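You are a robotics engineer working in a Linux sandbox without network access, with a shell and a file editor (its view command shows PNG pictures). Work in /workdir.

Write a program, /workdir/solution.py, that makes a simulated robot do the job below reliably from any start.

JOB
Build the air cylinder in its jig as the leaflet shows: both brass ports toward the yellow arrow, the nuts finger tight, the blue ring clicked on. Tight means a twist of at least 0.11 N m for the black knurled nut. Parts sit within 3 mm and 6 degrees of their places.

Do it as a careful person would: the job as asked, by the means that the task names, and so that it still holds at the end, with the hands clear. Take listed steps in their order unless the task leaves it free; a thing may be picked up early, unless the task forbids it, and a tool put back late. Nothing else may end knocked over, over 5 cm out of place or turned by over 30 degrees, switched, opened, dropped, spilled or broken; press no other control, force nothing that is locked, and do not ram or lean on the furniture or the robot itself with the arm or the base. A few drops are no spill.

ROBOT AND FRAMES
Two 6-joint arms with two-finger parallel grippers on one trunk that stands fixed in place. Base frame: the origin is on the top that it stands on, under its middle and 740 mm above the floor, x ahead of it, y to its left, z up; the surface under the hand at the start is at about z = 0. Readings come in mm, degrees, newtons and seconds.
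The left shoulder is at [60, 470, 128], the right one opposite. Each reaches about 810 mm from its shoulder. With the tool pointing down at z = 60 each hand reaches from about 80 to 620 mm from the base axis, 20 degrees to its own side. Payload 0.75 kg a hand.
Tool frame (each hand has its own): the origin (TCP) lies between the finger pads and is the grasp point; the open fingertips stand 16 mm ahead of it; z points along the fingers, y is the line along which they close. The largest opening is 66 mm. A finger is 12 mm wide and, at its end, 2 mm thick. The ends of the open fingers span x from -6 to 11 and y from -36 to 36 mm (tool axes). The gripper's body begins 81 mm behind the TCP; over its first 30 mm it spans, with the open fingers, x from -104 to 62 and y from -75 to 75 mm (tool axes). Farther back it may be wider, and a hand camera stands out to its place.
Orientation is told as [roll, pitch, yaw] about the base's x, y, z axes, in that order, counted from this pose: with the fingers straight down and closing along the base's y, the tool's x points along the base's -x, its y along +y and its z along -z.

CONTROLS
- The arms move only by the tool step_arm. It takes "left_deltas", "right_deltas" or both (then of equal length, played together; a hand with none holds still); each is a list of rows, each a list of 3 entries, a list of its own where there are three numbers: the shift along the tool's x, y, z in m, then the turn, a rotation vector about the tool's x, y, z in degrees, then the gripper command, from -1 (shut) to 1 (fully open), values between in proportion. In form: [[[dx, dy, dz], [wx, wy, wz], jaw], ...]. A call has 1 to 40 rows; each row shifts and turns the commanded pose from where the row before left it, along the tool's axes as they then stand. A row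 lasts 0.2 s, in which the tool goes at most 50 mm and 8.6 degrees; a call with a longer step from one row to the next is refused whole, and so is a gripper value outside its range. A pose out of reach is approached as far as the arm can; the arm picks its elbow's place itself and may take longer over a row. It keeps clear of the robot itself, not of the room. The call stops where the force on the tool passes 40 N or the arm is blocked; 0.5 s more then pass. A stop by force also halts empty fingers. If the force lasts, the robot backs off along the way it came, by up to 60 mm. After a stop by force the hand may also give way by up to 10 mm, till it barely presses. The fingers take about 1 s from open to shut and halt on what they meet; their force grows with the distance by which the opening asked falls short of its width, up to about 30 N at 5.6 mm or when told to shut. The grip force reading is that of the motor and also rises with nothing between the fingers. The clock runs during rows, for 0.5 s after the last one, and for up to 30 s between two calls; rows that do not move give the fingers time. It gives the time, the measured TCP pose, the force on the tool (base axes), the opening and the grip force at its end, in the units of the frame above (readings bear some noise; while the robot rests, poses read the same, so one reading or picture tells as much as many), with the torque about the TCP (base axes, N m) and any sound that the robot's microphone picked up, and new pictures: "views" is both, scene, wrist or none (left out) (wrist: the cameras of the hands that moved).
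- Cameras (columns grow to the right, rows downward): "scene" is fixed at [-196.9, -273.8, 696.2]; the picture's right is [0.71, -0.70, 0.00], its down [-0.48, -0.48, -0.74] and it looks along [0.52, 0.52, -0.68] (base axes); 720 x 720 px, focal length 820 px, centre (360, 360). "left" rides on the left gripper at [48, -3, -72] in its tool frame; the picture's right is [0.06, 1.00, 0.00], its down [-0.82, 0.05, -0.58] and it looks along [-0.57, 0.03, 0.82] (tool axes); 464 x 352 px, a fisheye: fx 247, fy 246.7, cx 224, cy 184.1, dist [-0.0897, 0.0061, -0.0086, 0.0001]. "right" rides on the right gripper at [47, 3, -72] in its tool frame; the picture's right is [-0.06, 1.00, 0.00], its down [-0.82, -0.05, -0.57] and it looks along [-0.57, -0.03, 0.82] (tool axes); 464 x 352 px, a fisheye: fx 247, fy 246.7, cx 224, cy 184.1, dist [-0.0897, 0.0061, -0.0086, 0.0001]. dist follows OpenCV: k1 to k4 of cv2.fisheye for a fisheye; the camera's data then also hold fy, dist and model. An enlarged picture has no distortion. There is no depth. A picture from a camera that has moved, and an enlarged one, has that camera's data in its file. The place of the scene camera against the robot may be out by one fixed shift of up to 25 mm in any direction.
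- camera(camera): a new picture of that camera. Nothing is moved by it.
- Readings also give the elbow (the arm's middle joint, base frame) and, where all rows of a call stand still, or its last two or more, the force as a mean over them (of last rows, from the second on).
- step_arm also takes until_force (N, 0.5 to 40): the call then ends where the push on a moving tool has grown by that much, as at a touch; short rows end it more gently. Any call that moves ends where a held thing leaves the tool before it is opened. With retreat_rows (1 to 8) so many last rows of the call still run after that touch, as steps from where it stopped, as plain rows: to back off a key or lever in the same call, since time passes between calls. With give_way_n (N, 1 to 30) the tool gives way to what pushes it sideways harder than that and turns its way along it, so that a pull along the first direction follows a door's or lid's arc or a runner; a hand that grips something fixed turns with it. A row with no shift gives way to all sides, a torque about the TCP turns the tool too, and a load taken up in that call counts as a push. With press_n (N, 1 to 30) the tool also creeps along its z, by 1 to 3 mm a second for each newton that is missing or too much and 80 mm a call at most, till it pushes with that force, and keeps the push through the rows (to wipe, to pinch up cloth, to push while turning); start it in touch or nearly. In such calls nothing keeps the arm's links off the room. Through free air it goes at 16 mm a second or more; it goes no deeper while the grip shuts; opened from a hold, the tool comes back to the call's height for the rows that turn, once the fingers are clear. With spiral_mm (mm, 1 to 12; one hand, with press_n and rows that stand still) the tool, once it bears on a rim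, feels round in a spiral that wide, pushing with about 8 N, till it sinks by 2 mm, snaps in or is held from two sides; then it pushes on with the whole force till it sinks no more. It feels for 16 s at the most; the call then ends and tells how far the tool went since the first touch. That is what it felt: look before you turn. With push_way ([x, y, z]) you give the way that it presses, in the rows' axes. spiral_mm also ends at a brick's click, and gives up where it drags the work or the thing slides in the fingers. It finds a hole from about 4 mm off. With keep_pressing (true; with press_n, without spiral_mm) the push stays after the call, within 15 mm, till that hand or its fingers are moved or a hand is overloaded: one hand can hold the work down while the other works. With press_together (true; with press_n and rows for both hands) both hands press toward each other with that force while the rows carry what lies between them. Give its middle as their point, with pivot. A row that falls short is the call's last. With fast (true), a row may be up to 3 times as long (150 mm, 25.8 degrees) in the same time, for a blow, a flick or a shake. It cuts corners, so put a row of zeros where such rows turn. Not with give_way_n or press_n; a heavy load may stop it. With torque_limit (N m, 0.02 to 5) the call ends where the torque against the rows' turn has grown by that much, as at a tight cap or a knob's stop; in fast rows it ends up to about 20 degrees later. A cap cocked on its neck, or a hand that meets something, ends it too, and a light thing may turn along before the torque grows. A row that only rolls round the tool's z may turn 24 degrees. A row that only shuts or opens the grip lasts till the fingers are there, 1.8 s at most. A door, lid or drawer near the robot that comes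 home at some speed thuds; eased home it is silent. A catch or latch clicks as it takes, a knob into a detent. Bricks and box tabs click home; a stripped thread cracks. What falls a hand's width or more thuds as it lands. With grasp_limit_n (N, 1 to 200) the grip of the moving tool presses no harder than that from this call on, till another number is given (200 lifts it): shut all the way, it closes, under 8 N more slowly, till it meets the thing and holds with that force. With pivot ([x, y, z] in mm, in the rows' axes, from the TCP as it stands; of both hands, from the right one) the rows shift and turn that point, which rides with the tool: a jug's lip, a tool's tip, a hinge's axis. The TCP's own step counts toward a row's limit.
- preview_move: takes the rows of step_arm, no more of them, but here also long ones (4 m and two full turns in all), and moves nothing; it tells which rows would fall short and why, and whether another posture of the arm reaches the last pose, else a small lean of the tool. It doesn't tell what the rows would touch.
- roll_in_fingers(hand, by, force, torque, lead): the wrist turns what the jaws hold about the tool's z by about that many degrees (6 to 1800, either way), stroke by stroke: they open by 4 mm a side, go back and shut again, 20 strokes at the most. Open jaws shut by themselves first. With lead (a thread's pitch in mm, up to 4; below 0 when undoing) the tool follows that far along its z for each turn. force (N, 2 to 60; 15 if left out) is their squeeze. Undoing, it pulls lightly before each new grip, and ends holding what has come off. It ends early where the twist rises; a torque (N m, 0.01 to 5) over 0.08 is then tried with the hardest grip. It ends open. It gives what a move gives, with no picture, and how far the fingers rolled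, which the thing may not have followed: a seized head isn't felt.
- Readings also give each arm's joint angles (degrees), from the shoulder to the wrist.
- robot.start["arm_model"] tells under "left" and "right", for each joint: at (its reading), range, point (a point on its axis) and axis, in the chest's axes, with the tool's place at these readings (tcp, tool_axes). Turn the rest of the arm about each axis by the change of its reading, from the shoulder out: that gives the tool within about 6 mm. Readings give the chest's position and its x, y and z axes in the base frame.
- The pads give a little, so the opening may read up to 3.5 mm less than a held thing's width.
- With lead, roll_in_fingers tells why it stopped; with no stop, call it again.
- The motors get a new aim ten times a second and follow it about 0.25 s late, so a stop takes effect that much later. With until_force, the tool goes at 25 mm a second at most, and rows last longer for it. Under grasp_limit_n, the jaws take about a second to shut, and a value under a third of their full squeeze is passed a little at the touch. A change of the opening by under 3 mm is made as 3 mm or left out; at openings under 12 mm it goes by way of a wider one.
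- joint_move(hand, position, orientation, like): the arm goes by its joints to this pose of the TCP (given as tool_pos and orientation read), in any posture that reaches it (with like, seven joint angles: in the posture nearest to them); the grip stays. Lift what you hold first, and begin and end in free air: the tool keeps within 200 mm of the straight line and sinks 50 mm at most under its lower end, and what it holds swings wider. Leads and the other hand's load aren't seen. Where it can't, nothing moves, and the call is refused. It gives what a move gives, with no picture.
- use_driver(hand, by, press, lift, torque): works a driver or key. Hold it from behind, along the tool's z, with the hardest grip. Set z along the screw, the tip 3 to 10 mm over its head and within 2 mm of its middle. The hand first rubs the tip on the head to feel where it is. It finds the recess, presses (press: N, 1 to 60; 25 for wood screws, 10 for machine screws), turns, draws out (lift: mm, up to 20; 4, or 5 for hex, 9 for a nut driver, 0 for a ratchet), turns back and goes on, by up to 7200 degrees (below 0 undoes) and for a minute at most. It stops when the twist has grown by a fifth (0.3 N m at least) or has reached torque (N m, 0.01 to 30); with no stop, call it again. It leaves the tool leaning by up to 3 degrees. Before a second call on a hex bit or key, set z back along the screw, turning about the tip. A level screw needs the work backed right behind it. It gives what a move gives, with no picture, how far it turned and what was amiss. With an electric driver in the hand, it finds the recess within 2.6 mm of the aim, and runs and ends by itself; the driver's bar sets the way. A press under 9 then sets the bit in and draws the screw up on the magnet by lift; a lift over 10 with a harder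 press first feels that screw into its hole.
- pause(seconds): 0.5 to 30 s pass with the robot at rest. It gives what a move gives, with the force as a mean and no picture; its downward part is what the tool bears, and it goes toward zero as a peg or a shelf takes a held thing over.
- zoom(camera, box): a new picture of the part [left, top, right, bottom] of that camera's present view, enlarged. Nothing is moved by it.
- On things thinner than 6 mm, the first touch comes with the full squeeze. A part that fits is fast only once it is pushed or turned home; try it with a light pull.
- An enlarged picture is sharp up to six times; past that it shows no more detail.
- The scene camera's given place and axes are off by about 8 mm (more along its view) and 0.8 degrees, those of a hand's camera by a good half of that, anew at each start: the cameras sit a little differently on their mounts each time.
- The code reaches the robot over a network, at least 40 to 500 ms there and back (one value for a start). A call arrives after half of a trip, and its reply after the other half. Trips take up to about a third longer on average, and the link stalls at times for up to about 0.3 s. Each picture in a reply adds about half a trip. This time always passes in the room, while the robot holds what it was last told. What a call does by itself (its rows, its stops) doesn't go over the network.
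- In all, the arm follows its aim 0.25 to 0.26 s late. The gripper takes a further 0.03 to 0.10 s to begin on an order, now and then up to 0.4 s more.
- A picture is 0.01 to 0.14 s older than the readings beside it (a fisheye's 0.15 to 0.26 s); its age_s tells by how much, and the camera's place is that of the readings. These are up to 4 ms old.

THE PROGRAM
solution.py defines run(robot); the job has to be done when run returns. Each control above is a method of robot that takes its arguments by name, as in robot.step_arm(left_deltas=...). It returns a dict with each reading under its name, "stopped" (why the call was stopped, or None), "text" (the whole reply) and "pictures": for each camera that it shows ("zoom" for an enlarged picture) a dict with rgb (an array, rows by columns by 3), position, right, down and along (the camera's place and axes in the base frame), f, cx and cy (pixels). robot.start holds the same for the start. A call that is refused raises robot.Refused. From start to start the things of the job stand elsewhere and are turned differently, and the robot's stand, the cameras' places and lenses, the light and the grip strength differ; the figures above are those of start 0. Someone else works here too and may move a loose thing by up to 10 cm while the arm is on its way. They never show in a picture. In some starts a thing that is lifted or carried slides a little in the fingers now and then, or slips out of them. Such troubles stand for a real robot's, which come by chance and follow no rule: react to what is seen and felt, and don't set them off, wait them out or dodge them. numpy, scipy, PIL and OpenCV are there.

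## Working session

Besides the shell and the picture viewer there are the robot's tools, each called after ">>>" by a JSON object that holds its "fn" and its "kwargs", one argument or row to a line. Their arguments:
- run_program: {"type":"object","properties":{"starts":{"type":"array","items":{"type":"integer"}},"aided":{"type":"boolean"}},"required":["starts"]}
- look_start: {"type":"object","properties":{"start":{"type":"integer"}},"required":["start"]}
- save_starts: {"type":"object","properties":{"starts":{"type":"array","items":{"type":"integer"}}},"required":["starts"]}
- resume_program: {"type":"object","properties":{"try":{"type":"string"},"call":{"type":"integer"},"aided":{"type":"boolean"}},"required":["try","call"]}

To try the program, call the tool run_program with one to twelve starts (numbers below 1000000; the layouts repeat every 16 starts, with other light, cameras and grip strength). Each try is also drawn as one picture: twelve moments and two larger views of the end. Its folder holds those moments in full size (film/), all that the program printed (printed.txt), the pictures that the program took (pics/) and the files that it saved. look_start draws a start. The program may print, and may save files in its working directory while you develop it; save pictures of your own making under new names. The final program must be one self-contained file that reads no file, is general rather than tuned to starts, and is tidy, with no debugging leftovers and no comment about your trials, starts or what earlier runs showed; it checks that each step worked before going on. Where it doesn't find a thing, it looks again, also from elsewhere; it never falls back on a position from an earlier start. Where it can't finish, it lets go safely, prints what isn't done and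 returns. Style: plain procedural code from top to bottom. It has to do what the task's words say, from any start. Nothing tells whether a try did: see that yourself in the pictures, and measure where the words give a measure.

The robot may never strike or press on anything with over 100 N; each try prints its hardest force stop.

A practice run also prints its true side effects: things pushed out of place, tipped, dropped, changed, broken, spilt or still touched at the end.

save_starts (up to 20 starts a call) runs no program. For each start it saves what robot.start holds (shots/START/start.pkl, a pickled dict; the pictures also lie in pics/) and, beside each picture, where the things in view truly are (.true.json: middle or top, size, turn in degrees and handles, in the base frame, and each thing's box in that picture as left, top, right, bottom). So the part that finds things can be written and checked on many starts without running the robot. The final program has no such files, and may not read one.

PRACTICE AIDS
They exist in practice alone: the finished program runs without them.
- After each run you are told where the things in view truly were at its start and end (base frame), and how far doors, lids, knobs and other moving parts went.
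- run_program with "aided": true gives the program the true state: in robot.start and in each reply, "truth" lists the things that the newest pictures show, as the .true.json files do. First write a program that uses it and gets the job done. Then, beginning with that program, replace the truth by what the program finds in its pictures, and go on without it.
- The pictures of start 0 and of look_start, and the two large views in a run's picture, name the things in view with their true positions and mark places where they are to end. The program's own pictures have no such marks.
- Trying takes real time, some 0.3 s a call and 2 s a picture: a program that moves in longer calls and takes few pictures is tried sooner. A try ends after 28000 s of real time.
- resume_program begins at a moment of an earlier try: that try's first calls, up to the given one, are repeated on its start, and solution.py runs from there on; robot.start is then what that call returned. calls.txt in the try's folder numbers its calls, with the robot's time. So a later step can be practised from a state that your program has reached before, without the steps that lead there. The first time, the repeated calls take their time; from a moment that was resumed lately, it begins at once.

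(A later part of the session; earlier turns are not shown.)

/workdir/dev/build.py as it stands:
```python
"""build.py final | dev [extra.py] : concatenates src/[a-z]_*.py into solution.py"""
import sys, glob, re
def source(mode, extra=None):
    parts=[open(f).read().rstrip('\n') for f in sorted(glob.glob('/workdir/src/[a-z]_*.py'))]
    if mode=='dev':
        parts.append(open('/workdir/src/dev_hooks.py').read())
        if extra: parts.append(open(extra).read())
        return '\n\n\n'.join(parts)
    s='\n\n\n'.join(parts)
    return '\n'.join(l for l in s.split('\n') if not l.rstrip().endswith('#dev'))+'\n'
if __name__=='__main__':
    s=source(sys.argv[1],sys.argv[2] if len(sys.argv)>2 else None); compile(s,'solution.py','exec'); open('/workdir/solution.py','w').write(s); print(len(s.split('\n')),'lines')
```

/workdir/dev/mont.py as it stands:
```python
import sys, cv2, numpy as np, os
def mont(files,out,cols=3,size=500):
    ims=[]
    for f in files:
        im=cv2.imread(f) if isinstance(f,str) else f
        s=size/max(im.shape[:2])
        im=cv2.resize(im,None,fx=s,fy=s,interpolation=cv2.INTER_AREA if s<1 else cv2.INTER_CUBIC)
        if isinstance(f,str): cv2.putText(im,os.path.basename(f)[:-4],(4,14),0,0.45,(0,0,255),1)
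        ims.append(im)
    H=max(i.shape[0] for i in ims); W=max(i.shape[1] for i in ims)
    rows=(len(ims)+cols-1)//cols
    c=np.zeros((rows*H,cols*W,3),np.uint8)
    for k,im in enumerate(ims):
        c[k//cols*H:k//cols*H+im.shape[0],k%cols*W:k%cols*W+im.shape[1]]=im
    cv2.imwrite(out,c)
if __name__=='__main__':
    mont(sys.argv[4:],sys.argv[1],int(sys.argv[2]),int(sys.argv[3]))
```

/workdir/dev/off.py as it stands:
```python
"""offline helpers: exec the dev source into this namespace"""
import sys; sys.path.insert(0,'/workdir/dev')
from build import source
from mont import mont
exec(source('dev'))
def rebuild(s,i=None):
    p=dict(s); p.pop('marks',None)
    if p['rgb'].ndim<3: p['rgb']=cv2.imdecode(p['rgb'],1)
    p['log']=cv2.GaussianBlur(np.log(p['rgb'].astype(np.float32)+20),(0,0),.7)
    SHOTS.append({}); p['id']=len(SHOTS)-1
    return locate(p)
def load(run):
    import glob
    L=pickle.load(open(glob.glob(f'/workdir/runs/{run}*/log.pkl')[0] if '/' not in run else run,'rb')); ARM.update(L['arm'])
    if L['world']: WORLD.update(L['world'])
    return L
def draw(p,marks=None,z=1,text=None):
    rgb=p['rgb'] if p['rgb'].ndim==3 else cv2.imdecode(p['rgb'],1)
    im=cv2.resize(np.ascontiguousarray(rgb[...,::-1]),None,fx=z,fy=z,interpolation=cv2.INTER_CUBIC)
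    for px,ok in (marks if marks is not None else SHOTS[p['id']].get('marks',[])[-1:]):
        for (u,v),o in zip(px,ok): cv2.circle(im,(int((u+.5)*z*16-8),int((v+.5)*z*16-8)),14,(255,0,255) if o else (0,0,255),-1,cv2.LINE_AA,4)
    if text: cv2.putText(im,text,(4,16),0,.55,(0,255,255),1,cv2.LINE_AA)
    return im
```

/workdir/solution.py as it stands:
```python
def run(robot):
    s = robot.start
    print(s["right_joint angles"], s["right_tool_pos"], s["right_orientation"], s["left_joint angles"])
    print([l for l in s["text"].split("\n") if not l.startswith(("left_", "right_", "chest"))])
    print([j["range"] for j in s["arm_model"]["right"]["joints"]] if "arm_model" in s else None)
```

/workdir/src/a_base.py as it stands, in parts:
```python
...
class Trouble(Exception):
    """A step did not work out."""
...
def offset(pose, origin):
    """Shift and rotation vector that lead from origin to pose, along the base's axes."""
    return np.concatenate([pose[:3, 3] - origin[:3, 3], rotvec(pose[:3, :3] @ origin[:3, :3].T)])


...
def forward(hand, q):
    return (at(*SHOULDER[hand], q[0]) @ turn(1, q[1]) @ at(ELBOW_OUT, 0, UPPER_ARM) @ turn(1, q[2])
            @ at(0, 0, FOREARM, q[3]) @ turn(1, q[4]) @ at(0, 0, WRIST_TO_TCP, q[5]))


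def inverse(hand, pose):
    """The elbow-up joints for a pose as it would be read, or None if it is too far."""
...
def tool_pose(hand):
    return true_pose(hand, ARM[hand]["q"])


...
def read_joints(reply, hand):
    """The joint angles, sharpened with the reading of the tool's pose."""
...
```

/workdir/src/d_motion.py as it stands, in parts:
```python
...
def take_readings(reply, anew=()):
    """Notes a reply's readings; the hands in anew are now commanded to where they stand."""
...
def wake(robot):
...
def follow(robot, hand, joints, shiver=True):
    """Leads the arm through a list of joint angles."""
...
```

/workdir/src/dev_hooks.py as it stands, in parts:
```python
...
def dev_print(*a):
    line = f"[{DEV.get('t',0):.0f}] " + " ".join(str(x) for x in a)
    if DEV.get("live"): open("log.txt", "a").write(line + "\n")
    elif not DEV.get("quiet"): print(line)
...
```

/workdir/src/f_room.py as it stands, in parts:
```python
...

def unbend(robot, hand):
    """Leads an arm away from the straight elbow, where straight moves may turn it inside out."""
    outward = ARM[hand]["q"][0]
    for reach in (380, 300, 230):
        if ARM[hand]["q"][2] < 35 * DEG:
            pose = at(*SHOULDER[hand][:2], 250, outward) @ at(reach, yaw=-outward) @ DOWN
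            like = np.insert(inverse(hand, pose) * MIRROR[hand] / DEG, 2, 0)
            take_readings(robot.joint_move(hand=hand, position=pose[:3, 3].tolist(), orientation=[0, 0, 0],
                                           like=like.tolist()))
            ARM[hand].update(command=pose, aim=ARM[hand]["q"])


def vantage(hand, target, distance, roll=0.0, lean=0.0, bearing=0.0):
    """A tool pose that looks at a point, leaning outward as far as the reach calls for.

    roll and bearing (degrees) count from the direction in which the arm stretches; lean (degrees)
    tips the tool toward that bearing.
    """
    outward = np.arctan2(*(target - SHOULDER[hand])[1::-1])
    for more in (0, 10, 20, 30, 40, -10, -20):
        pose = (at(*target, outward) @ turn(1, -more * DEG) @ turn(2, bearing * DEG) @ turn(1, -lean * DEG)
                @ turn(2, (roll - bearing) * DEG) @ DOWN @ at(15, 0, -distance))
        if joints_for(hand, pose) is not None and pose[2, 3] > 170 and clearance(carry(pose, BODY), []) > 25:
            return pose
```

```bash
cd /workdir && python3 - <<'E'
import re
s=open('src/f_room.py').read()
a=s.index('def unbend'); b=s.index('def vantage')
s=s[:a]+'''def unbend(robot, hand):
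    """Leads an arm away from the straight elbow. It folds the right way only while the wrist sinks."""
    arm = ARM[hand]
    for _ in range(5):
        if arm["q"][2] > 35 * DEG:
            return
        bend = max(17 * DEG - arm["q"][2], 0)
        lift = max(185 + 270 * bend - tool_pose(hand)[2, 3], 0) / 540
        top = arm["q"] - [0, lift, 0, 0, 0, 0]
        follow(robot, hand, [*np.linspace(arm["q"], top, 4), *np.linspace(top, top + [0, 0, bend, 0, 0, 0], 6)], False)
        dev_print("unbend", (arm["q"] / DEG).round(1), tool_pose(hand)[:3, 3].round())  #dev
        if arm["q"][2] > 14 * DEG:
            follow(robot, hand, np.linspace(arm["q"], arm["q"] + np.array([0, -22, 32, 0, -10, 0]) * DEG, 9), False)
            dev_print("unbend", (arm["q"] / DEG).round(1), tool_pose(hand)[:3, 3].round())  #dev
    raise Trouble(f"the {hand} elbow does not bend")


'''+s[b:]
open('src/f_room.py','w').write(s)
E
cat > dev/x_hyst.py <<'E'
def both(robot, paths):
    n = max(len(p) for p in paths.values()); kw = {}
    for h, P in paths.items():
        rows = []
        for q in P + [P[-1]] * (n - len(P)):
            T = forward(h, q); s = offset(inv(ARM[h]["command"]) @ T, np.eye(4)); ARM[h]["command"] = T; ARM[h]["c"] = q
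            rows.append([(s[:3] / 1000).tolist(), (s[3:] / DEG).tolist(), 1])
        kw[h + "_deltas"] = rows
    r = robot.step_arm(**kw); take_readings(r)
    if r["stopped"]: print(r["stopped"]); raise SystemExit
    return r
def run(robot):
    wake(robot); OUT = []; rng = np.random.default_rng(1)
    unbend(robot, "right")
    def rec(tag, r, aim=None):
        for h in HANDS: OUT.append((tag, h, ARM[h]["c"], ARM[h]["q"], np.r_[r[h + "_contact_force"], r[h + "_torque"]], aim and aim[h]))
    try:
      for post, homes in enumerate((((250, 60, 190), (330, -160, 190)), ((280, 300, 190), (280, -300, 190)))):
        home = {h: inverse(h, at(*p) @ DOWN) for h, p in zip(HANDS, homes)}
        both(robot, {h: [ARM[h]["q"] + (home[h] - ARM[h]["q"]) * k / 25 for k in range(1, 26)] for h in HANDS})
        for a in [-1, -2] + list(np.arange(-1.8, 2.01, .2)) + list(np.arange(1.8, -2.01, -.2)) + [0]:
            rec(("ramp", post), both(robot, {h: [home[h] + a * DEG * np.array([1, 1, -1, 1, 1, 1])] for h in HANDS}))
        if post: break
        aim = dict(home)
        seqs = {"old": SHIVER, "long": [(-1) ** k * a for k, a in enumerate(np.linspace(1.7, .8, 14))] + [0],
                "slow": [a for k, a in enumerate(np.linspace(1.4, .7, 8)) for a in [(-1) ** k * a] * 2] + [0], "big": (2, -2, 1.7, -1.7, 1.4, -1.4, 1.1, -1.1, 0), "lead": None}
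        for rep in range(9):
            for name, seq in seqs.items():
                new = {h: home[h] + rng.uniform(-.8, .8, 6) * DEG for h in HANDS}
                P = {h: [aim[h] + (new[h] - aim[h]) * k / 3 + np.sign(new[h] - aim[h]) * SLACK for k in (1, 2, 3)] + [new[h] + a * SLACK for a in seq or [0]] for h in HANDS}
                aim = new; rec((name, post), both(robot, P), aim)
    except SystemExit: pass
    pickle.dump(OUT, open("log.pkl", "wb"))
E
python3 dev/build.py dev dev/x_hyst.py
```

```text
1848 lines
```

>>> {"fn": "run_program", "kwargs": {
  "starts": [3,5,9,19],
  "aided": true
}}

```text
start 3: the program ran to its end; ended at 254 s after 135 calls; force stops 0; side effects: none; picture: runs/026_start3/film.png
truly, at the start (base frame, mm): tie-rod end cap middle [50.0, -95.0, 60.0], turned -76.0 degrees; cylinder barrel middle [146.0, -66.0, 32.0], turned -156.0 degrees; piston middle [374.0, 186.0, 62.0], turned 143.0 degrees; front cap middle [325.0, 88.0, 16.0], turned 35.0 degrees; black knurled nut middle [248.0, -60.0, 8.0], turned -88.0 degrees; black knurled nut middle [108.0, 15.0, 8.0], turned -84.0 degrees; black knurled nut middle [368.0, 274.0, 8.0], turned -26.0 degrees; black knurled nut middle [174.0, 145.0, 8.0], turned -128.0 degrees; blue wiper ring middle [226.0, 190.0, 5.0], turned 2.0 degrees; leaflet middle [536.0, -51.0, 133.0], turned -91.0 degrees; brass knurled nut middle [268.0, -285.0, 14.0], turned 90.0 degrees; brass knurled nut middle [228.0, -285.0, 14.0], turned 90.0 degrees; nut block middle [203.0, 280.0, 5.0], turned -90.0 degrees; nut block middle [228.0, -285.0, 5.0], turned -90.0 degrees; brass knurled nut middle [188.0, -285.0, 14.0], turned 90.0 degrees; studded hub middle [207.0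, -383.0, 25.0], turned -76.0 degrees
truly, at the end (base frame, mm): tie-rod end cap middle [50.0, -95.0, 60.0], turned -76.0 degrees; cylinder barrel middle [146.0, -66.0, 32.0], turned -156.0 degrees; piston middle [374.0, 186.0, 62.0], turned 143.0 degrees; front cap middle [325.0, 88.0, 16.0], turned 35.0 degrees; black knurled nut middle [248.0, -60.0, 8.0], turned -88.0 degrees; black knurled nut middle [108.0, 15.0, 8.0], turned -84.0 degrees; black knurled nut middle [368.0, 274.0, 8.0], turned -26.0 degrees; black knurled nut middle [174.0, 145.0, 8.0], turned -128.0 degrees; blue wiper ring middle [226.0, 190.0, 5.0], turned 2.0 degrees; brass knurled nut middle [268.0, -285.0, 14.0], turned 90.0 degrees; brass knurled nut middle [228.0, -285.0, 14.0], turned 90.0 degrees; nut block middle [228.0, -285.0, 5.0], turned -90.0 degrees; brass knurled nut middle [188.0, -285.0, 14.0], turned 90.0 degrees; nut block middle [203.0, 280.0, 5.0], turned -90.0 degrees; studded hub middle [207.0, -383.0, 25.0], turned -76.0 degrees; bushed flex ring middle [318.0, -395.0, 7.0], turned -65.0 degrees

start 5: the program ran to its end; ended at 238 s after 133 calls; force stops 0; side effects: none; picture: runs/026_start5/film.png
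truly, at the start (base frame, mm): tie-rod end cap middle [305.0, 418.0, 60.0], turned -106.0 degrees; cylinder barrel middle [426.0, 3.0, 32.0], turned 33.0 degrees; piston middle [245.0, -69.0, 62.0], turned 10.0 degrees; front cap middle [347.0, -116.0, 16.0], turned -36.0 degrees; black knurled nut middle [319.0, 112.0, 8.0], turned 29.0 degrees; black knurled nut middle [445.0, 216.0, 8.0], turned 88.0 degrees; black knurled nut middle [133.0, 258.0, 8.0], turned -80.0 degrees; black knurled nut middle [362.0, 64.0, 8.0], turned 95.0 degrees; blue wiper ring middle [391.0, -199.0, 5.0], turned -93.0 degrees; nut block middle [253.0, 280.0, 5.0], turned -90.0 degrees; brass knurled nut middle [278.0, -285.0, 14.0], turned 90.0 degrees; brass knurled nut middle [318.0, -285.0, 14.0], turned 90.0 degrees; brass knurled nut middle [238.0, -285.0, 14.0], turned 90.0 degrees; nut block middle [278.0, -285.0, 5.0], turned -90.0 degrees; leaflet middle [594.0, -19.0, 133.0], turned -96.0 degrees; studded hub middle [257.0, -383.0, 25.0], turned -76.0 degrees
truly, at the end (base frame, mm): tie-rod end cap middle [305.0, 418.0, 60.0], turned -106.0 degrees; cylinder barrel middle [426.0, 3.0, 32.0], turned 33.0 degrees; piston middle [245.0, -69.0, 62.0], turned 10.0 degrees; front cap middle [347.0, -116.0, 16.0], turned -36.0 degrees; black knurled nut middle [319.0, 112.0, 8.0], turned 29.0 degrees; black knurled nut middle [445.0, 216.0, 8.0], turned 88.0 degrees; black knurled nut middle [133.0, 258.0, 8.0], turned -80.0 degrees; black knurled nut middle [362.0, 64.0, 8.0], turned 95.0 degrees; blue wiper ring middle [391.0, -199.0, 5.0], turned -93.0 degrees; brass knurled nut middle [278.0, -285.0, 14.0], turned 90.0 degrees; brass knurled nut middle [238.0, -285.0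, 14.0], turned 90.0 degrees; brass knurled nut middle [318.0, -285.0, 14.0], turned 90.0 degrees; nut block middle [278.0, -285.0, 5.0], turned -90.0 degrees; nut block middle [253.0, 280.0, 5.0], turned -90.0 degrees; studded hub middle [257.0, -383.0, 25.0], turned -76.0 degrees; bushed flex ring middle [368.0, -395.0, 7.0], turned -65.0 degrees

start 9: the program ran to its end; ended at 227 s after 135 calls; force stops 0; side effects: none; picture: runs/026_start9/film.png
truly, at the start (base frame, mm): tie-rod end cap middle [343.0, 59.0, 60.0], turned -5.0 degrees; cylinder barrel middle [415.0, -19.0, 32.0], turned 106.0 degrees; piston middle [347.0, 227.0, 62.0], turned -24.0 degrees; front cap middle [224.0, -91.0, 16.0], turned 104.0 degrees; black knurled nut middle [248.0, 140.0, 8.0], turned 124.0 degrees; black knurled nut middle [349.0, 343.0, 8.0], turned 41.0 degrees; black knurled nut middle [205.0, 206.0, 8.0], turned -65.0 degrees; black knurled nut middle [289.0, 354.0, 8.0], turned 18.0 degrees; blue wiper ring middle [184.0, 9.0, 5.0], turned 31.0 degrees; nut block middle [253.0, 280.0, 5.0], turned -90.0 degrees; leaflet middle [601.0, -37.0, 133.0], turned -97.0 degrees; brass knurled nut middle [278.0, -285.0, 14.0], turned 90.0 degrees; brass knurled nut middle [318.0, -285.0, 14.0], turned 90.0 degrees; brass knurled nut middle [238.0, -285.0, 14.0], turned 90.0 degrees; nut block middle [278.0, -285.0, 5.0], turned -90.0 degrees; studded hub middle [257.0, -383.0, 25.0], turned -76.0 degrees
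truly, at the end (base frame, mm): tie-rod end cap middle [343.0, 59.0, 60.0], turned -5.0 degrees; cylinder barrel middle [415.0, -19.0, 32.0], turned 106.0 degrees; piston middle [347.0, 227.0, 62.0], turned -24.0 degrees; front cap middle [224.0, -91.0, 16.0], turned 104.0 degrees; black knurled nut middle [248.0, 140.0, 8.0], turned 124.0 degrees; black knurled nut middle [349.0, 343.0, 8.0], turned 41.0 degrees; black knurled nut middle [205.0, 206.0, 8.0], turned -65.0 degrees; black knurled nut middle [289.0, 354.0, 8.0], turned 18.0 degrees; blue wiper ring middle [184.0, 9.0, 5.0], turned 31.0 degrees; brass knurled nut middle [278.0, -285.0, 14.0], turned 90.0 degrees; brass knurled nut middle [318.0, -285.0, 14.0], turned 90.0 degrees; brass knurled nut middle [238.0, -285.0, 14.0], turned 90.0 degrees; nut block middle [253.0, 280.0, 5.0], turned -90.0 degrees; nut block middle [278.0, -285.0, 5.0], turned -90.0 degrees; studded hub middle [257.0, -383.0, 25.0], turned -76.0 degrees; bushed flex ring middle [368.0, -395.0, 7.0], turned -65.0 degrees

start 19: the program ran to its end; ended at 245 s after 133 calls; force stops 0; side effects: none; picture: runs/026_start19/film.png
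truly, at the start (base frame, mm): tie-rod end cap middle [50.0, -95.0, 60.0], turned -76.0 degrees; cylinder barrel middle [146.0, -66.0, 32.0], turned -156.0 degrees; piston middle [374.0, 186.0, 62.0], turned 143.0 degrees; front cap middle [325.0, 88.0, 16.0], turned 35.0 degrees; black knurled nut middle [248.0, -60.0, 8.0], turned -88.0 degrees; black knurled nut middle [108.0, 15.0, 8.0], turned -84.0 degrees; black knurled nut middle [368.0, 274.0, 8.0], turned -26.0 degrees; black knurled nut middle [174.0, 145.0, 8.0], turned -128.0 degrees; blue wiper ring middle [226.0, 190.0, 5.0], turned 2.0 degrees; leaflet middle [536.0, -51.0, 133.0], turned -91.0 degrees; brass knurled nut middle [268.0, -285.0, 14.0], turned 90.0 degrees; brass knurled nut middle [228.0, -285.0, 14.0], turned 90.0 degrees; nut block middle [228.0, -285.0, 5.0], turned -90.0 degrees; nut block middle [203.0, 280.0, 5.0], turned -90.0 degrees; brass knurled nut middle [188.0, -285.0, 14.0], turned 90.0 degrees; studded hub middle [207.0, -383.0, 25.0], turned -76.0 degrees
truly, at the end (base frame, mm): tie-rod end cap middle [50.0, -95.0, 60.0], turned -76.0 degrees; cylinder barrel middle [146.0, -66.0, 32.0], turned -156.0 degrees; piston middle [374.0, 186.0, 62.0], turned 143.0 degrees; front cap middle [325.0, 88.0, 16.0], turned 35.0 degrees; black knurled nut middle [248.0, -60.0, 8.0], turned -88.0 degrees; black knurled nut middle [108.0, 15.0, 8.0], turned -84.0 degrees; black knurled nut middle [368.0, 274.0, 8.0], turned -26.0 degrees; black knurled nut middle [174.0, 145.0, 8.0], turned -128.0 degrees; blue wiper ring middle [226.0, 190.0, 5.0], turned 2.0 degrees; brass knurled nut middle [268.0, -285.0, 14.0], turned 90.0 degrees; brass knurled nut middle [228.0,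 -285.0, 14.0], turned 90.0 degrees; nut block middle [228.0, -285.0, 5.0], turned -90.0 degrees; brass knurled nut middle [188.0, -285.0, 14.0], turned 90.0 degrees; nut block middle [203.0, 280.0, 5.0], turned -90.0 degrees; studded hub middle [207.0, -383.0, 25.0], turned -76.0 degrees; bushed flex ring middle [318.0, -395.0, 7.0], turned -65.0 degrees
```

```bash
cd /workdir; cat runs/026_start{3,9,19}/log.txt; cat > dev/t_hyst.py <<'E'
exec(open('/workdir/dev/off.py').read())
def jac(h,q):
    T=forward(h,q); return np.array([offset(forward(h,q+1e-5*u),T)/1e-5 for u in np.eye(6)]).T
im=np.full((1200,1600,3),255,np.uint8)
for n,s in enumerate((3,5,9,19)):
    O=pickle.load(open(f'runs/026_start{s}/log.pkl','rb'))
    for hi,h in enumerate(HANDS):
        R=[o for o in O if o[1]==h and o[0][0]=='ramp']
        tau=np.array([jac(h,o[3]).T@np.r_[o[4][:3]/1000,o[4][3:]] for o in R]); lag=np.array([o[2]-o[3] for o in R])
        K=[-np.polyfit(lag[:,j],tau[:,j],1)[0] for j in range(6)]
        print(s,h,'K',np.round(K,1),'r',np.round([np.corrcoef(lag[:,j],tau[:,j])[0,1] for j in range(6)],2))
        for post in (0,1):
            R=[o for o in O if o[1]==h and o[0]==('ramp',post)]; lag=np.array([o[2]-o[3] for o in R])/DEG*[1,1,-1,1,1,1]
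            up,dn=lag[13:22],lag[33:42]
            print('    half',((up.mean(0)-dn.mean(0))/2).round(2),'mid',((up.mean(0)+dn.mean(0))/2*[1,1,-1,1,1,1]).round(2),'sd',np.r_[up-up.mean(0),dn-dn.mean(0)].std(0).round(2))
            if n<2:
              for j in range(6):
                for k,c in((2,(0,0,255)),(3,(255,0,0))):
                    v=np.array([o[k][j] for o in R])/DEG; P=np.c_[np.arange(len(v))*4.4+5+(n*4+hi*2+post)*200,100+200*j-(v-R[-1][2][j]/DEG)*42].astype(np.int32); cv2.polylines(im,[P],False,c,1,cv2.LINE_AA)
        for name in ('old','long','slow','big','lead'):
            R=[o for o in O if o[1]==h and o[0][0]==name]; e=np.array([o[3]-o[5] for o in R]); d=(e-e.mean(0))@jac(h,R[0][3]).T
            print('      ',name,'sd',(e.std(0)/DEG).round(2),'xyz',d[:,:3].std(0).round(2), 'mean',(e.mean(0)/DEG).round(2))
cv2.imwrite('dev/out.png',im)
E
OMP_NUM_THREADS=1 python3 dev/t_hyst.py
```

```text
[3] unbend [ 64.8  49.3  20.3  -0.  117.1  64.3] [283.   4. 186.]
[5] unbend [ 64.9  27.   53.3  -0.1 106.4  64.4] [256. -52. 221.]
[3] unbend [ 64.1  40.2  32.3  -0.  108.9  63.5] [287.  -2. 210.]
[5] unbend [63.9 18.  65.  -0.  98.3 63.3] [255. -72. 232.]
3 left K [ 15.7 -12.7  98.5   6.9 -45.8   5.2] r [-0.37  0.55 -0.8  -0.29  0.37 -0.45]
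    half [0.25 0.69 0.37 0.2  0.07 0.04] mid [ 0.05 -0.8   0.26 -0.47 -0.21  0.13] sd [0.07 0.1  0.13 0.11 0.17 0.08]
    half [0.23 0.41 0.39 0.23 0.08 0.02] mid [-0.04  0.04 -0.31  0.13  0.32 -0.06] sd [0.11 0.12 0.13 0.12 0.16 0.14]
       old sd [0.07 0.1  0.13 0.07 0.05 0.09] xyz [0.64 0.67 1.04] mean [-0.05  0.78 -0.24  0.32  0.38 -0.09]
       long sd [0.06 0.11 0.14 0.11 0.19 0.09] xyz [0.66 0.42 0.94] mean [-0.    0.73 -0.18  0.34  0.11 -0.1 ]
       slow sd [0.02 0.1  0.19 0.08 0.08 0.1 ] xyz [0.27 0.58 1.13] mean [-0.08  0.66 -0.25  0.27  0.04 -0.1 ]
       big sd [0.02 0.07 0.16 0.06 0.11 0.12] xyz [0.34 0.39 0.91] mean [-0.04  0.72 -0.34  0.3   0.23 -0.17]
       lead sd [0.07 0.11 0.24 0.17 0.23 0.16] xyz [0.79 0.83 1.34] mean [-0.08  0.64 -0.18  0.42  0.18 -0.21]
3 right K [  20.5  -16.7  121.    27.8 -122.2    5.4] r [-0.49  0.64 -0.95 -0.68  0.8  -0.46]
    half [0.32 0.72 0.64 0.24 0.29 0.14] mid [ 0.23  0.46 -0.88 -0.48  0.48  0.2 ] sd [0.07 0.12 0.14 0.14 0.15 0.08]
    half [0.26 0.52 0.55 0.27 0.18 0.04] mid [ 0.41  0.75 -0.74 -0.71  0.31  0.49] sd [0.12 0.09 0.07 0.14 0.09 0.15]
       old sd [0.11 0.09 0.17 0.07 0.14 0.15] xyz [0.76 0.86 0.88] mean [-0.16 -0.54  0.85  0.46 -0.29 -0.21]
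       long sd [0.04 0.12 0.13 0.07 0.11 0.13] xyz [0.4  0.54 0.69] mean [-0.09 -0.44  0.82  0.41 -0.34 -0.21]
       slow sd [0.05 0.09 0.18 0.06 0.14 0.15] xyz [0.45 0.64 0.69] mean [-0.18 -0.55  0.85  0.38 -0.39 -0.15]
       big sd [0.06 0.09 0.16 0.05 0.17 0.15] xyz [0.44 0.42 0.43] mean [-0.12 -0.55  0.86  0.3  -0.39 -0.24]
       lead sd [0.18 0.06 0.13 0.16 0.14 0.1 ] xyz [1.14 0.78 0.63] mean [-0.17 -0.56  0.89  0.48 -0.35 -0.24]
5 left K [ 10.   -7.5  95.1   9.3 -32.3   7.3] r [-0.23  0.32 -0.65 -0.37  0.23 -0.82]
    half [0.27 0.63 0.23 0.14 0.03 0.37] mid [ 0.12 -0.7   0.09 -0.61 -0.16  0.12] sd [0.08 0.12 0.22 0.13 0.2  0.08]
    half [0.22 0.44 0.44 0.22 0.13 0.34] mid [-0.02  0.27 -0.36 -0.03  0.18  0.01] sd [0.11 0.11 0.11 0.11 0.12 0.09]
       old sd [0.09 0.15 0.22 0.1  0.21 0.13] xyz [0.76 0.51 1.11] mean [-0.06  0.62 -0.02  0.52  0.2  -0.08]
       long sd [0.11 0.12 0.23 0.06 0.15 0.11] xyz [1.04 0.61 1.36] mean [-0.06  0.64 -0.12  0.51  0.22 -0.21]
       slow sd [0.1  0.25 0.21 0.12 0.26 0.11] xyz [0.88 0.79 1.62] mean [-0.13  0.48 -0.26  0.42  0.18 -0.21]
       big sd [0.07 0.29 0.42 0.08 0.24 0.08] xyz [0.66 1.21 1.92] mean [-0.05  0.52 -0.21  0.46  0.11 -0.21]
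       lead sd [0.11 0.16 0.21 0.15 0.17 0.2 ] xyz [0.85 1.12 0.71] mean [-0.09  0.56 -0.01  0.49  0.04 -0.18]
5 right K [ 10.1 -18.7 127.3  12.9 -86.6   6.3] r [-0.25  0.66 -0.92 -0.41  0.39 -0.68]
    half [0.25 0.68 0.61 0.27 0.18 0.19] mid [ 0.09  0.1  -0.43 -0.24  0.3   0.09] sd [0.07 0.1  0.13 0.13 0.11 0.11]
    half [0.32 0.51 0.56 0.18 0.12 0.22] mid [ 0.25  0.48 -0.41 -0.58  0.21  0.46] sd [0.1  0.09 0.1  0.1  0.1  0.16]
       old sd [0.08 0.14 0.18 0.05 0.21 0.15] xyz [0.68 0.61 0.6 ] mean [-0.06 -0.22  0.5   0.3  -0.23 -0.22]
       long sd [0.1  0.16 0.25 0.07 0.2  0.18] xyz [0.58 0.88 0.81] mean [-0.11 -0.2   0.42  0.28 -0.32 -0.27]
       slow sd [0.09 0.19 0.27 0.06 0.11 0.13] xyz [0.73 1.13 0.7 ] mean [-0.07 -0.18  0.35  0.23 -0.24 -0.16]
       big sd [0.08 0.2  0.24 0.05 0.21 0.13] xyz [0.65 0.62 1.19] mean [-0.01 -0.33  0.42  0.23 -0.27 -0.14]
       lead sd [0.08 0.2  0.3  0.1  0.2  0.15] xyz [0.91 0.8  1.32] mean [-0.01 -0.27  0.41  0.31 -0.16 -0.21]
9 left K [ 14.3 -14.9 130.9   7.8 -51.3   6.1] r [-0.3   0.55 -0.89 -0.27  0.33 -0.66]
    half [0.23 0.67 0.45 0.14 0.07 0.34] mid [ 0.14 -0.85  0.01 -0.79 -0.22  0.07] sd [0.07 0.11 0.14 0.1  0.15 0.06]
    half [0.27 0.46 0.58 0.1  0.16 0.25] mid [ 0.08  0.06 -0.36 -0.34  0.33 -0.01] sd [0.08 0.09 0.09 0.1  0.09 0.15]
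       old sd [0.05 0.11 0.14 0.1  0.07 0.11] xyz [0.62 0.57 0.81] mean [-0.12  0.78  0.1   0.75  0.29  0.02]
       long sd [0.07 0.08 0.14 0.11 0.09 0.16] xyz [0.6  0.54 1.  ] mean [-0.12  0.8   0.15  0.67  0.03 -0.05]
       slow sd [0.06 0.11 0.11 0.12 0.15 0.08] xyz [0.66 0.62 0.91] mean [-0.15  0.67  0.17  0.63  0.12 -0.13]
       big sd [0.05 0.11 0.14 0.09 0.11 0.09] xyz [0.57 0.43 0.96] mean [-0.17  0.67  0.14  0.7   0.08 -0.04]
       lead sd [0.09 0.1  0.16 0.14 0.15 0.05] xyz [0.69 0.5  1.17] mean [-0.11  0.65  0.15  0.63  0.1  -0.  ]
9 right K [ 13.2 -18.2 144.   18.5 -95.2   6.3] r [-0.35  0.63 -0.93 -0.58  0.46 -0.66]
    half [0.24 0.63 0.42 0.25 0.07 0.32] mid [ 0.19  0.18 -0.5  -0.41  0.23  0.33] sd [0.06 0.11 0.14 0.11 0.16 0.1 ]
    half [0.22 0.43 0.47 0.25 0.11 0.25] mid [ 0.46  0.6  -0.56 -0.67  0.32  0.78] sd [0.09 0.1  0.09 0.16 0.11 0.16]
       old sd [0.09 0.11 0.16 0.07 0.13 0.11] xyz [0.6  0.78 0.84] mean [-0.14 -0.26  0.56  0.41 -0.15 -0.32]
       long sd [0.07 0.09 0.11 0.07 0.08 0.11] xyz [0.43 0.71 0.73] mean [-0.1  -0.24  0.53  0.37 -0.34 -0.35]
       slow sd [0.06 0.11 0.15 0.08 0.08 0.17] xyz [0.61 0.61 0.52] mean [-0.17 -0.28  0.48  0.34 -0.31 -0.29]
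       big sd [0.07 0.03 0.08 0.05 0.13 0.11] xyz [0.57 0.37 0.53] mean [-0.09 -0.25  0.52  0.37 -0.3  -0.29]
       lead sd [0.1  0.12 0.19 0.13 0.15 0.15] xyz [0.88 0.96 0.88] mean [-0.11 -0.34  0.64  0.41 -0.28 -0.24]
19 left K [ 24.  -11.3 112.4   6.6 -50.5   3.3] r [-0.55  0.41 -0.82 -0.26  0.38 -0.35]
    half [0.25 0.67 0.34 0.21 0.08 0.09] mid [ 0.05 -0.64  0.18 -0.5  -0.22  0.02] sd [0.07 0.1  0.14 0.08 0.14 0.1 ]
    half [0.31 0.41 0.46 0.17 0.17 0.13] mid [-0.22  0.08 -0.24  0.2   0.21 -0.36] sd [0.06 0.1  0.12 0.12 0.15 0.14]
       old sd [0.07 0.1  0.24 0.08 0.26 0.1 ] xyz [0.47 0.6  1.03] mean [-0.01  0.74 -0.23  0.38  0.37  0.01]
       long sd [0.06 0.13 0.2  0.06 0.17 0.15] xyz [0.64 0.48 1.55] mean [ 0.01  0.54 -0.04  0.28  0.1  -0.04]
       slow sd [0.08 0.14 0.18 0.13 0.12 0.17] xyz [0.51 0.56 1.04] mean [-0.08  0.57 -0.26  0.25  0.19  0.02]
       big sd [0.07 0.22 0.22 0.06 0.16 0.14] xyz [0.7  0.73 1.72] mean [ 0.    0.52 -0.2   0.27  0.17 -0.06]
       lead sd [0.07 0.18 0.3  0.14 0.25 0.12] xyz [0.7  1.   1.84] mean [ 0.02  0.49 -0.02  0.34  0.17 -0.02]
19 right K [  18.6  -14.2  132.    22.  -100.4    4.8] r [-0.53  0.57 -0.93 -0.6   0.49 -0.44]
    half [0.29 0.63 0.47 0.2  0.14 0.1 ] mid [ 0.15  0.13 -0.29 -0.36  0.09  0.26] sd [0.09 0.11 0.16 0.12 0.18 0.1 ]
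    half [0.36 0.51 0.5  0.21 0.07 0.14] mid [ 0.45  0.53 -0.4  -0.65  0.18  0.67] sd [0.12 0.09 0.09 0.16 0.15 0.13]
       old sd [0.12 0.17 0.26 0.09 0.17 0.14] xyz [0.73 1.08 0.97] mean [-0.12 -0.19  0.45  0.39 -0.   -0.29]
       long sd [0.05 0.1  0.16 0.06 0.14 0.12] xyz [0.46 0.37 0.89] mean [-0.07 -0.21  0.38  0.3  -0.23 -0.38]
       slow sd [0.08 0.09 0.19 0.09 0.14 0.2 ] xyz [0.69 0.58 0.86] mean [-0.14 -0.19  0.26  0.34 -0.23 -0.38]
       big sd [0.1  0.1  0.18 0.08 0.15 0.16] xyz [0.71 0.61 0.58] mean [-0.09 -0.29  0.35  0.31 -0.18 -0.35]
       lead sd [0.12 0.14 0.19 0.16 0.15 0.16] xyz [1.29 0.47 1.03] mean [-0.12 -0.23  0.4   0.38 -0.14 -0.36]cat: runs/026_start19/log.txt: No such file or directory
```

View /workdir/dev/out.png

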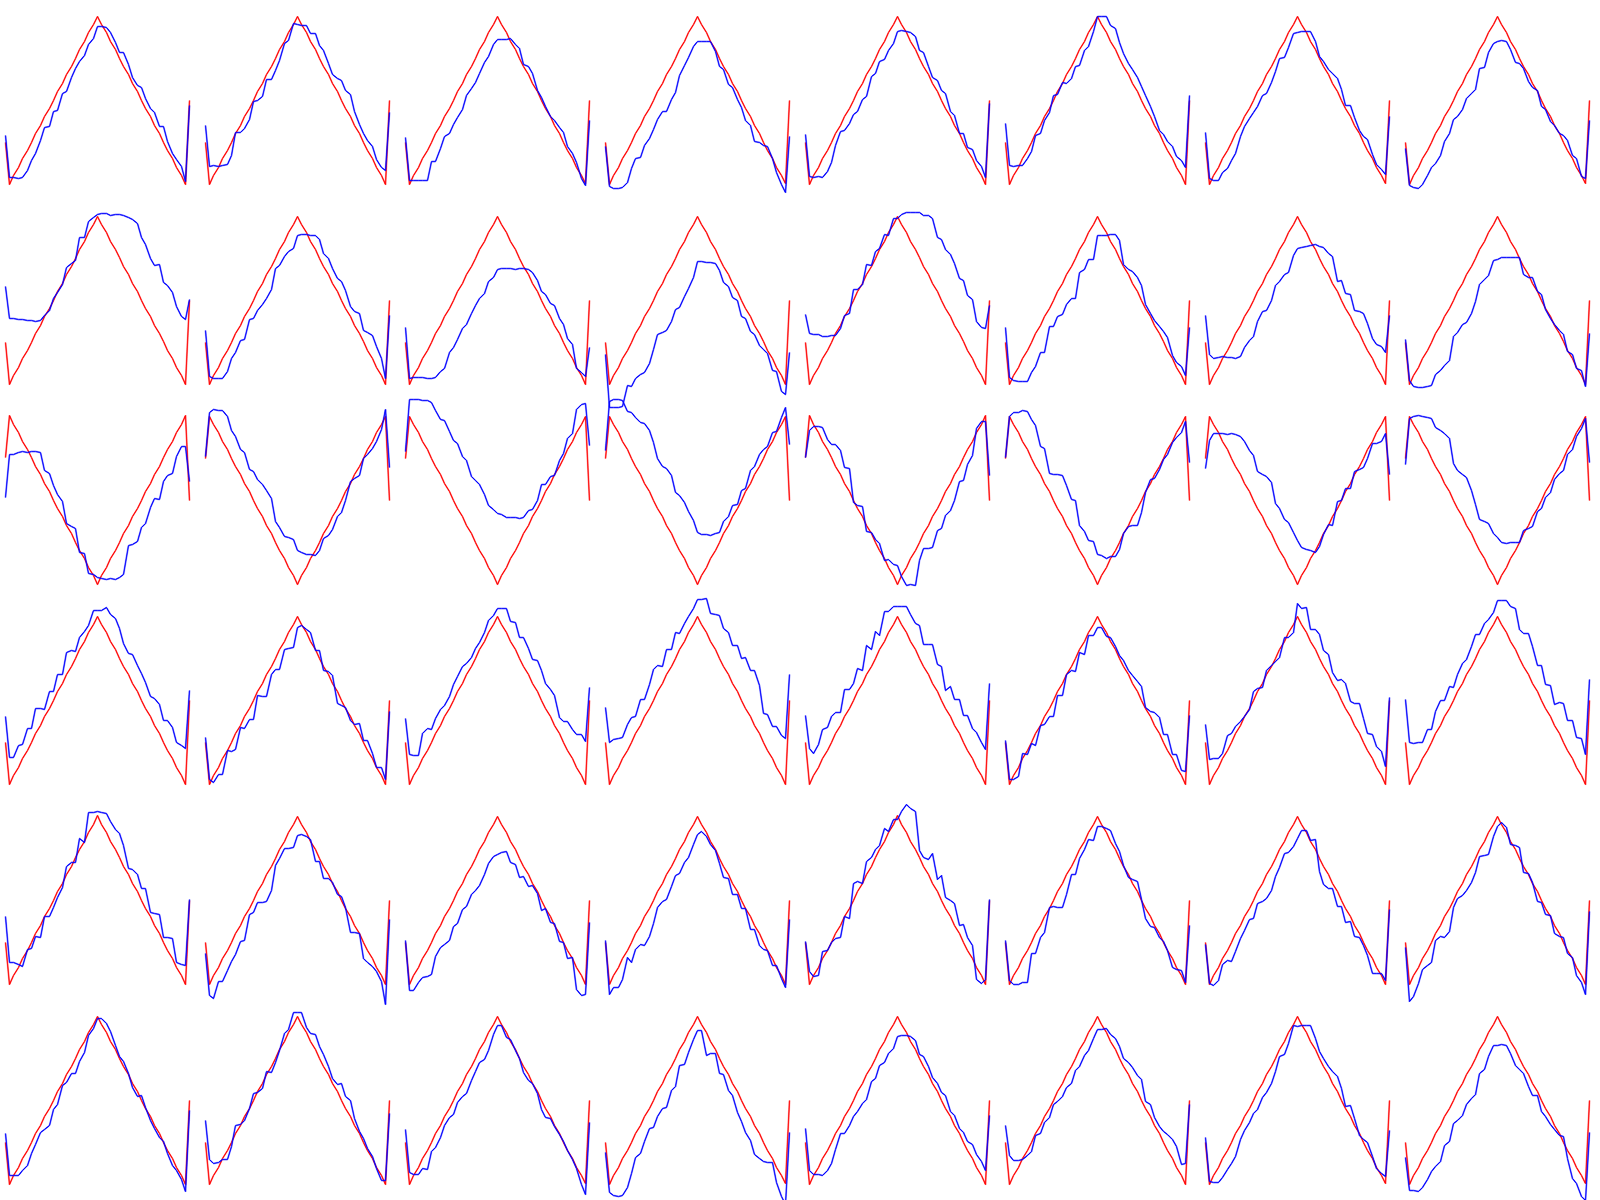

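```bash
cd /workdir && cat > dev/t_hyst2.py <<'E'
exec(open('/workdir/dev/off.py').read())
from scipy.optimize import least_squares
def weight(q):
    fore, tool = np.sin(q[1] + q[2]), np.sin(q[1] + q[2] + q[4])
    return np.array([.6 * np.sin(q[1] + .2) + .4 * fore + .1 * tool, fore + .25 * tool, tool])
for s in (3,5,9):
    O=pickle.load(open(f'runs/026_start{s}/log.pkl','rb')); st=pickle.load(open(f'shots/{s}/start.pkl','rb'))
    for h in HANDS:
        q0=read_joints(st,h); T0=forward(h,q0)
        G=[[o for o in O if o[1]==h and o[0]==('ramp',p)] for p in (0,1)]
        def lags(x,exact):
            T=at(*(T0[:3,3]+x[:3]))@DOWN if exact else T0
            E=T@inv(T0)
            return [np.mean([o[3]-inverse(h,E@forward(h,o[2])) for o in g[13:22]+g[33:42]],0) for g in G]
        def res(x):
            out=[]
            for l,g in zip(lags(x,True),G):
                w=weight(g[-1][3]); m=np.zeros(6); m[[1,2,4]]=x[3:6]*w*DEG; out+=list((l-m)/DEG)
            return np.r_[out,x[5]*.1]
        o=least_squares(res,np.zeros(6))
        print(s,h,st[h+'_orientation'],'x',o.x.round(2),'res',o.fun[:12].round(2))
        print('     exact',[(l/DEG).round(2) for l in lags(o.x,True)])
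E
OMP_NUM_THREADS=1 python3 dev/t_hyst2.py; grep -B3 -A3 "left the tool" runs/023_start12/log.txt | cut -c1-330
```

```text
3 left [0.6, 0.8, 0.0] x [-0.32  0.27  4.67  1.36  0.66 -0.05] res [ 0.01  0.09 -0.1  -0.01  0.05 -0.04  0.05 -0.17  0.1  -0.13 -0.09  0.09]
     exact [array([ 0.01,  1.04,  0.56, -0.01,  0.05, -0.04]), array([ 0.05,  0.31,  0.75, -0.13, -0.09,  0.09])]
3 right [-2.0, 1.0, 0.6] x [ 1.26 -1.96 18.74  2.75  0.52  0.03] res [ 0.2  -0.14  0.16 -0.11 -0.1  -0.32  0.33  0.25 -0.16 -0.31  0.13 -0.19]
     exact [array([ 0.2 ,  1.54,  0.68, -0.11, -0.1 , -0.32]), array([ 0.33,  1.2 ,  0.35, -0.31,  0.13, -0.19])]
5 left [0.6, 0.9, -0.1] x [-0.17  0.84  5.77  1.53  0.61 -0.05] res [-0.05  0.09 -0.1  -0.01  0.02  0.1  -0.02 -0.18  0.1  -0.1  -0.06  0.11]
     exact [array([-0.05,  1.16,  0.51, -0.01,  0.02,  0.1 ]), array([-0.02,  0.36,  0.71, -0.1 , -0.06,  0.11])]
5 right [-1.2, 0.7, 0.6] x [ 1.63 -2.58 10.64  2.17  0.14  0.02] res [ 0.34 -0.07  0.04 -0.01 -0.04 -0.25  0.35  0.12 -0.05  0.05  0.05 -0.38]
     exact [array([ 0.34,  1.27,  0.18, -0.01, -0.04, -0.25]), array([ 0.35,  0.89,  0.09,  0.05,  0.05, -0.38])]
9 left [0.2, 1.2, -0.1] x [ 1.64  0.09  5.41  1.23  0.84 -0.09] res [-0.12  0.1  -0.12 -0.22  0.07  0.06 -0.05 -0.2   0.12 -0.24 -0.12  0.23]
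     exact [array([-0.12,  0.96,  0.72, -0.22,  0.08,  0.06]), array([-0.05,  0.23,  0.95, -0.24, -0.12,  0.23])]
9 right [-1.2, 0.7, 0.6] x [ 3.13 -3.26 10.97  1.82  0.3  -0.01] res [ 0.42 -0.    0.    0.13  0.04 -0.31  0.4   0.   -0.    0.13 -0.03 -0.46]
     exact [array([ 0.42,  1.12,  0.3 ,  0.13,  0.04, -0.31]), array([ 0.4 ,  0.64,  0.29,  0.13, -0.03, -0.46])]
[181]    settle left 2 [-0.19  0.96  0.44] 0.36
[182] picked end cap gap 49.0 in hand [0.7 0.  0.5] grip 33.2
[185]    travel left [227.  35. 105.] top 123.0 room 34.5
[189]    call left {} F [-0.6, -0.4, -0.1] gap 0.0 [279.4 115.6 120.8] left joints allow a turn about the tool's z of: [70.0, -270.0] | stopped in row 12 (left hand): the held thing left the tool; the commanded pose is now the measured one
[189] TROUBLE insert end cap | the left hand was stopped in row 12 (left hand): the held thing left the tool; the commanded pose is now the measured one | call 76
[189]    TRUTH [('cap', 288, 129, 60, 91, 0), ('barrel', 368, -19, 32, 115, 0), ('piston', 84, 77, 62, 102, 0), ('cap', 427, 88, 16, 72, 0), ('nut', 346, 45, 8, -144, 0), ('nut', 305, -66, 8, 44, 0), ('nut', 180, 266, 8, -38, 0), ('nut', 185, 205, 8, 11, 0), ('ring', 192, -166, 5, 44, 0)]
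[197]    travel left [262.  38. 250.] top 192.0 room 104.5
[202]    travel left [263. 168. 250.] top 249.0 room 157.9
--
[447]    settle left 2 [ 0.07  0.08 -1.13] 0.15
[448] picked front cap gap 57.4 in hand [-0.   0.  -1.1] grip 33.0
[451]    travel left [248.  35. 202.] top 210.0 room 30.0
[455]    call left {} F [-0.2, 0.3, -1.8] gap 7.3 [415.1  87.7 119.9] left joints allow a turn about the tool's z of: [20.0, -320.0] | stopped in row 7 (left hand): the held thing left the tool; the commanded pose is now the measured one
[455] TROUBLE insert front cap | the left hand was stopped in row 7 (left hand): the held thing left the tool; the commanded pose is now the measured one | call 190
[455]    TRUTH [('cap', 252, 35, 70, -90, 0), ('barrel', 254, 34, 66, 85, 0), ('piston', 254, 34, 101, 102, 0), ('cap', 408, 108, 16, 27, 0), ('nut', 346, 45, 8, -144, 0), ('nut', 305, -66, 8, 44, 0), ('nut', 180, 266, 8, -38, 0), ('nut', 185, 205, 8, 11, 0), ('ring', 192, -166, 5, 44, 0)]
[463]    travel left [356.  53. 244.] top 186.0 room 65.2
[468]    travel left [380. 148. 250.] top 249.0 room 92.7
```

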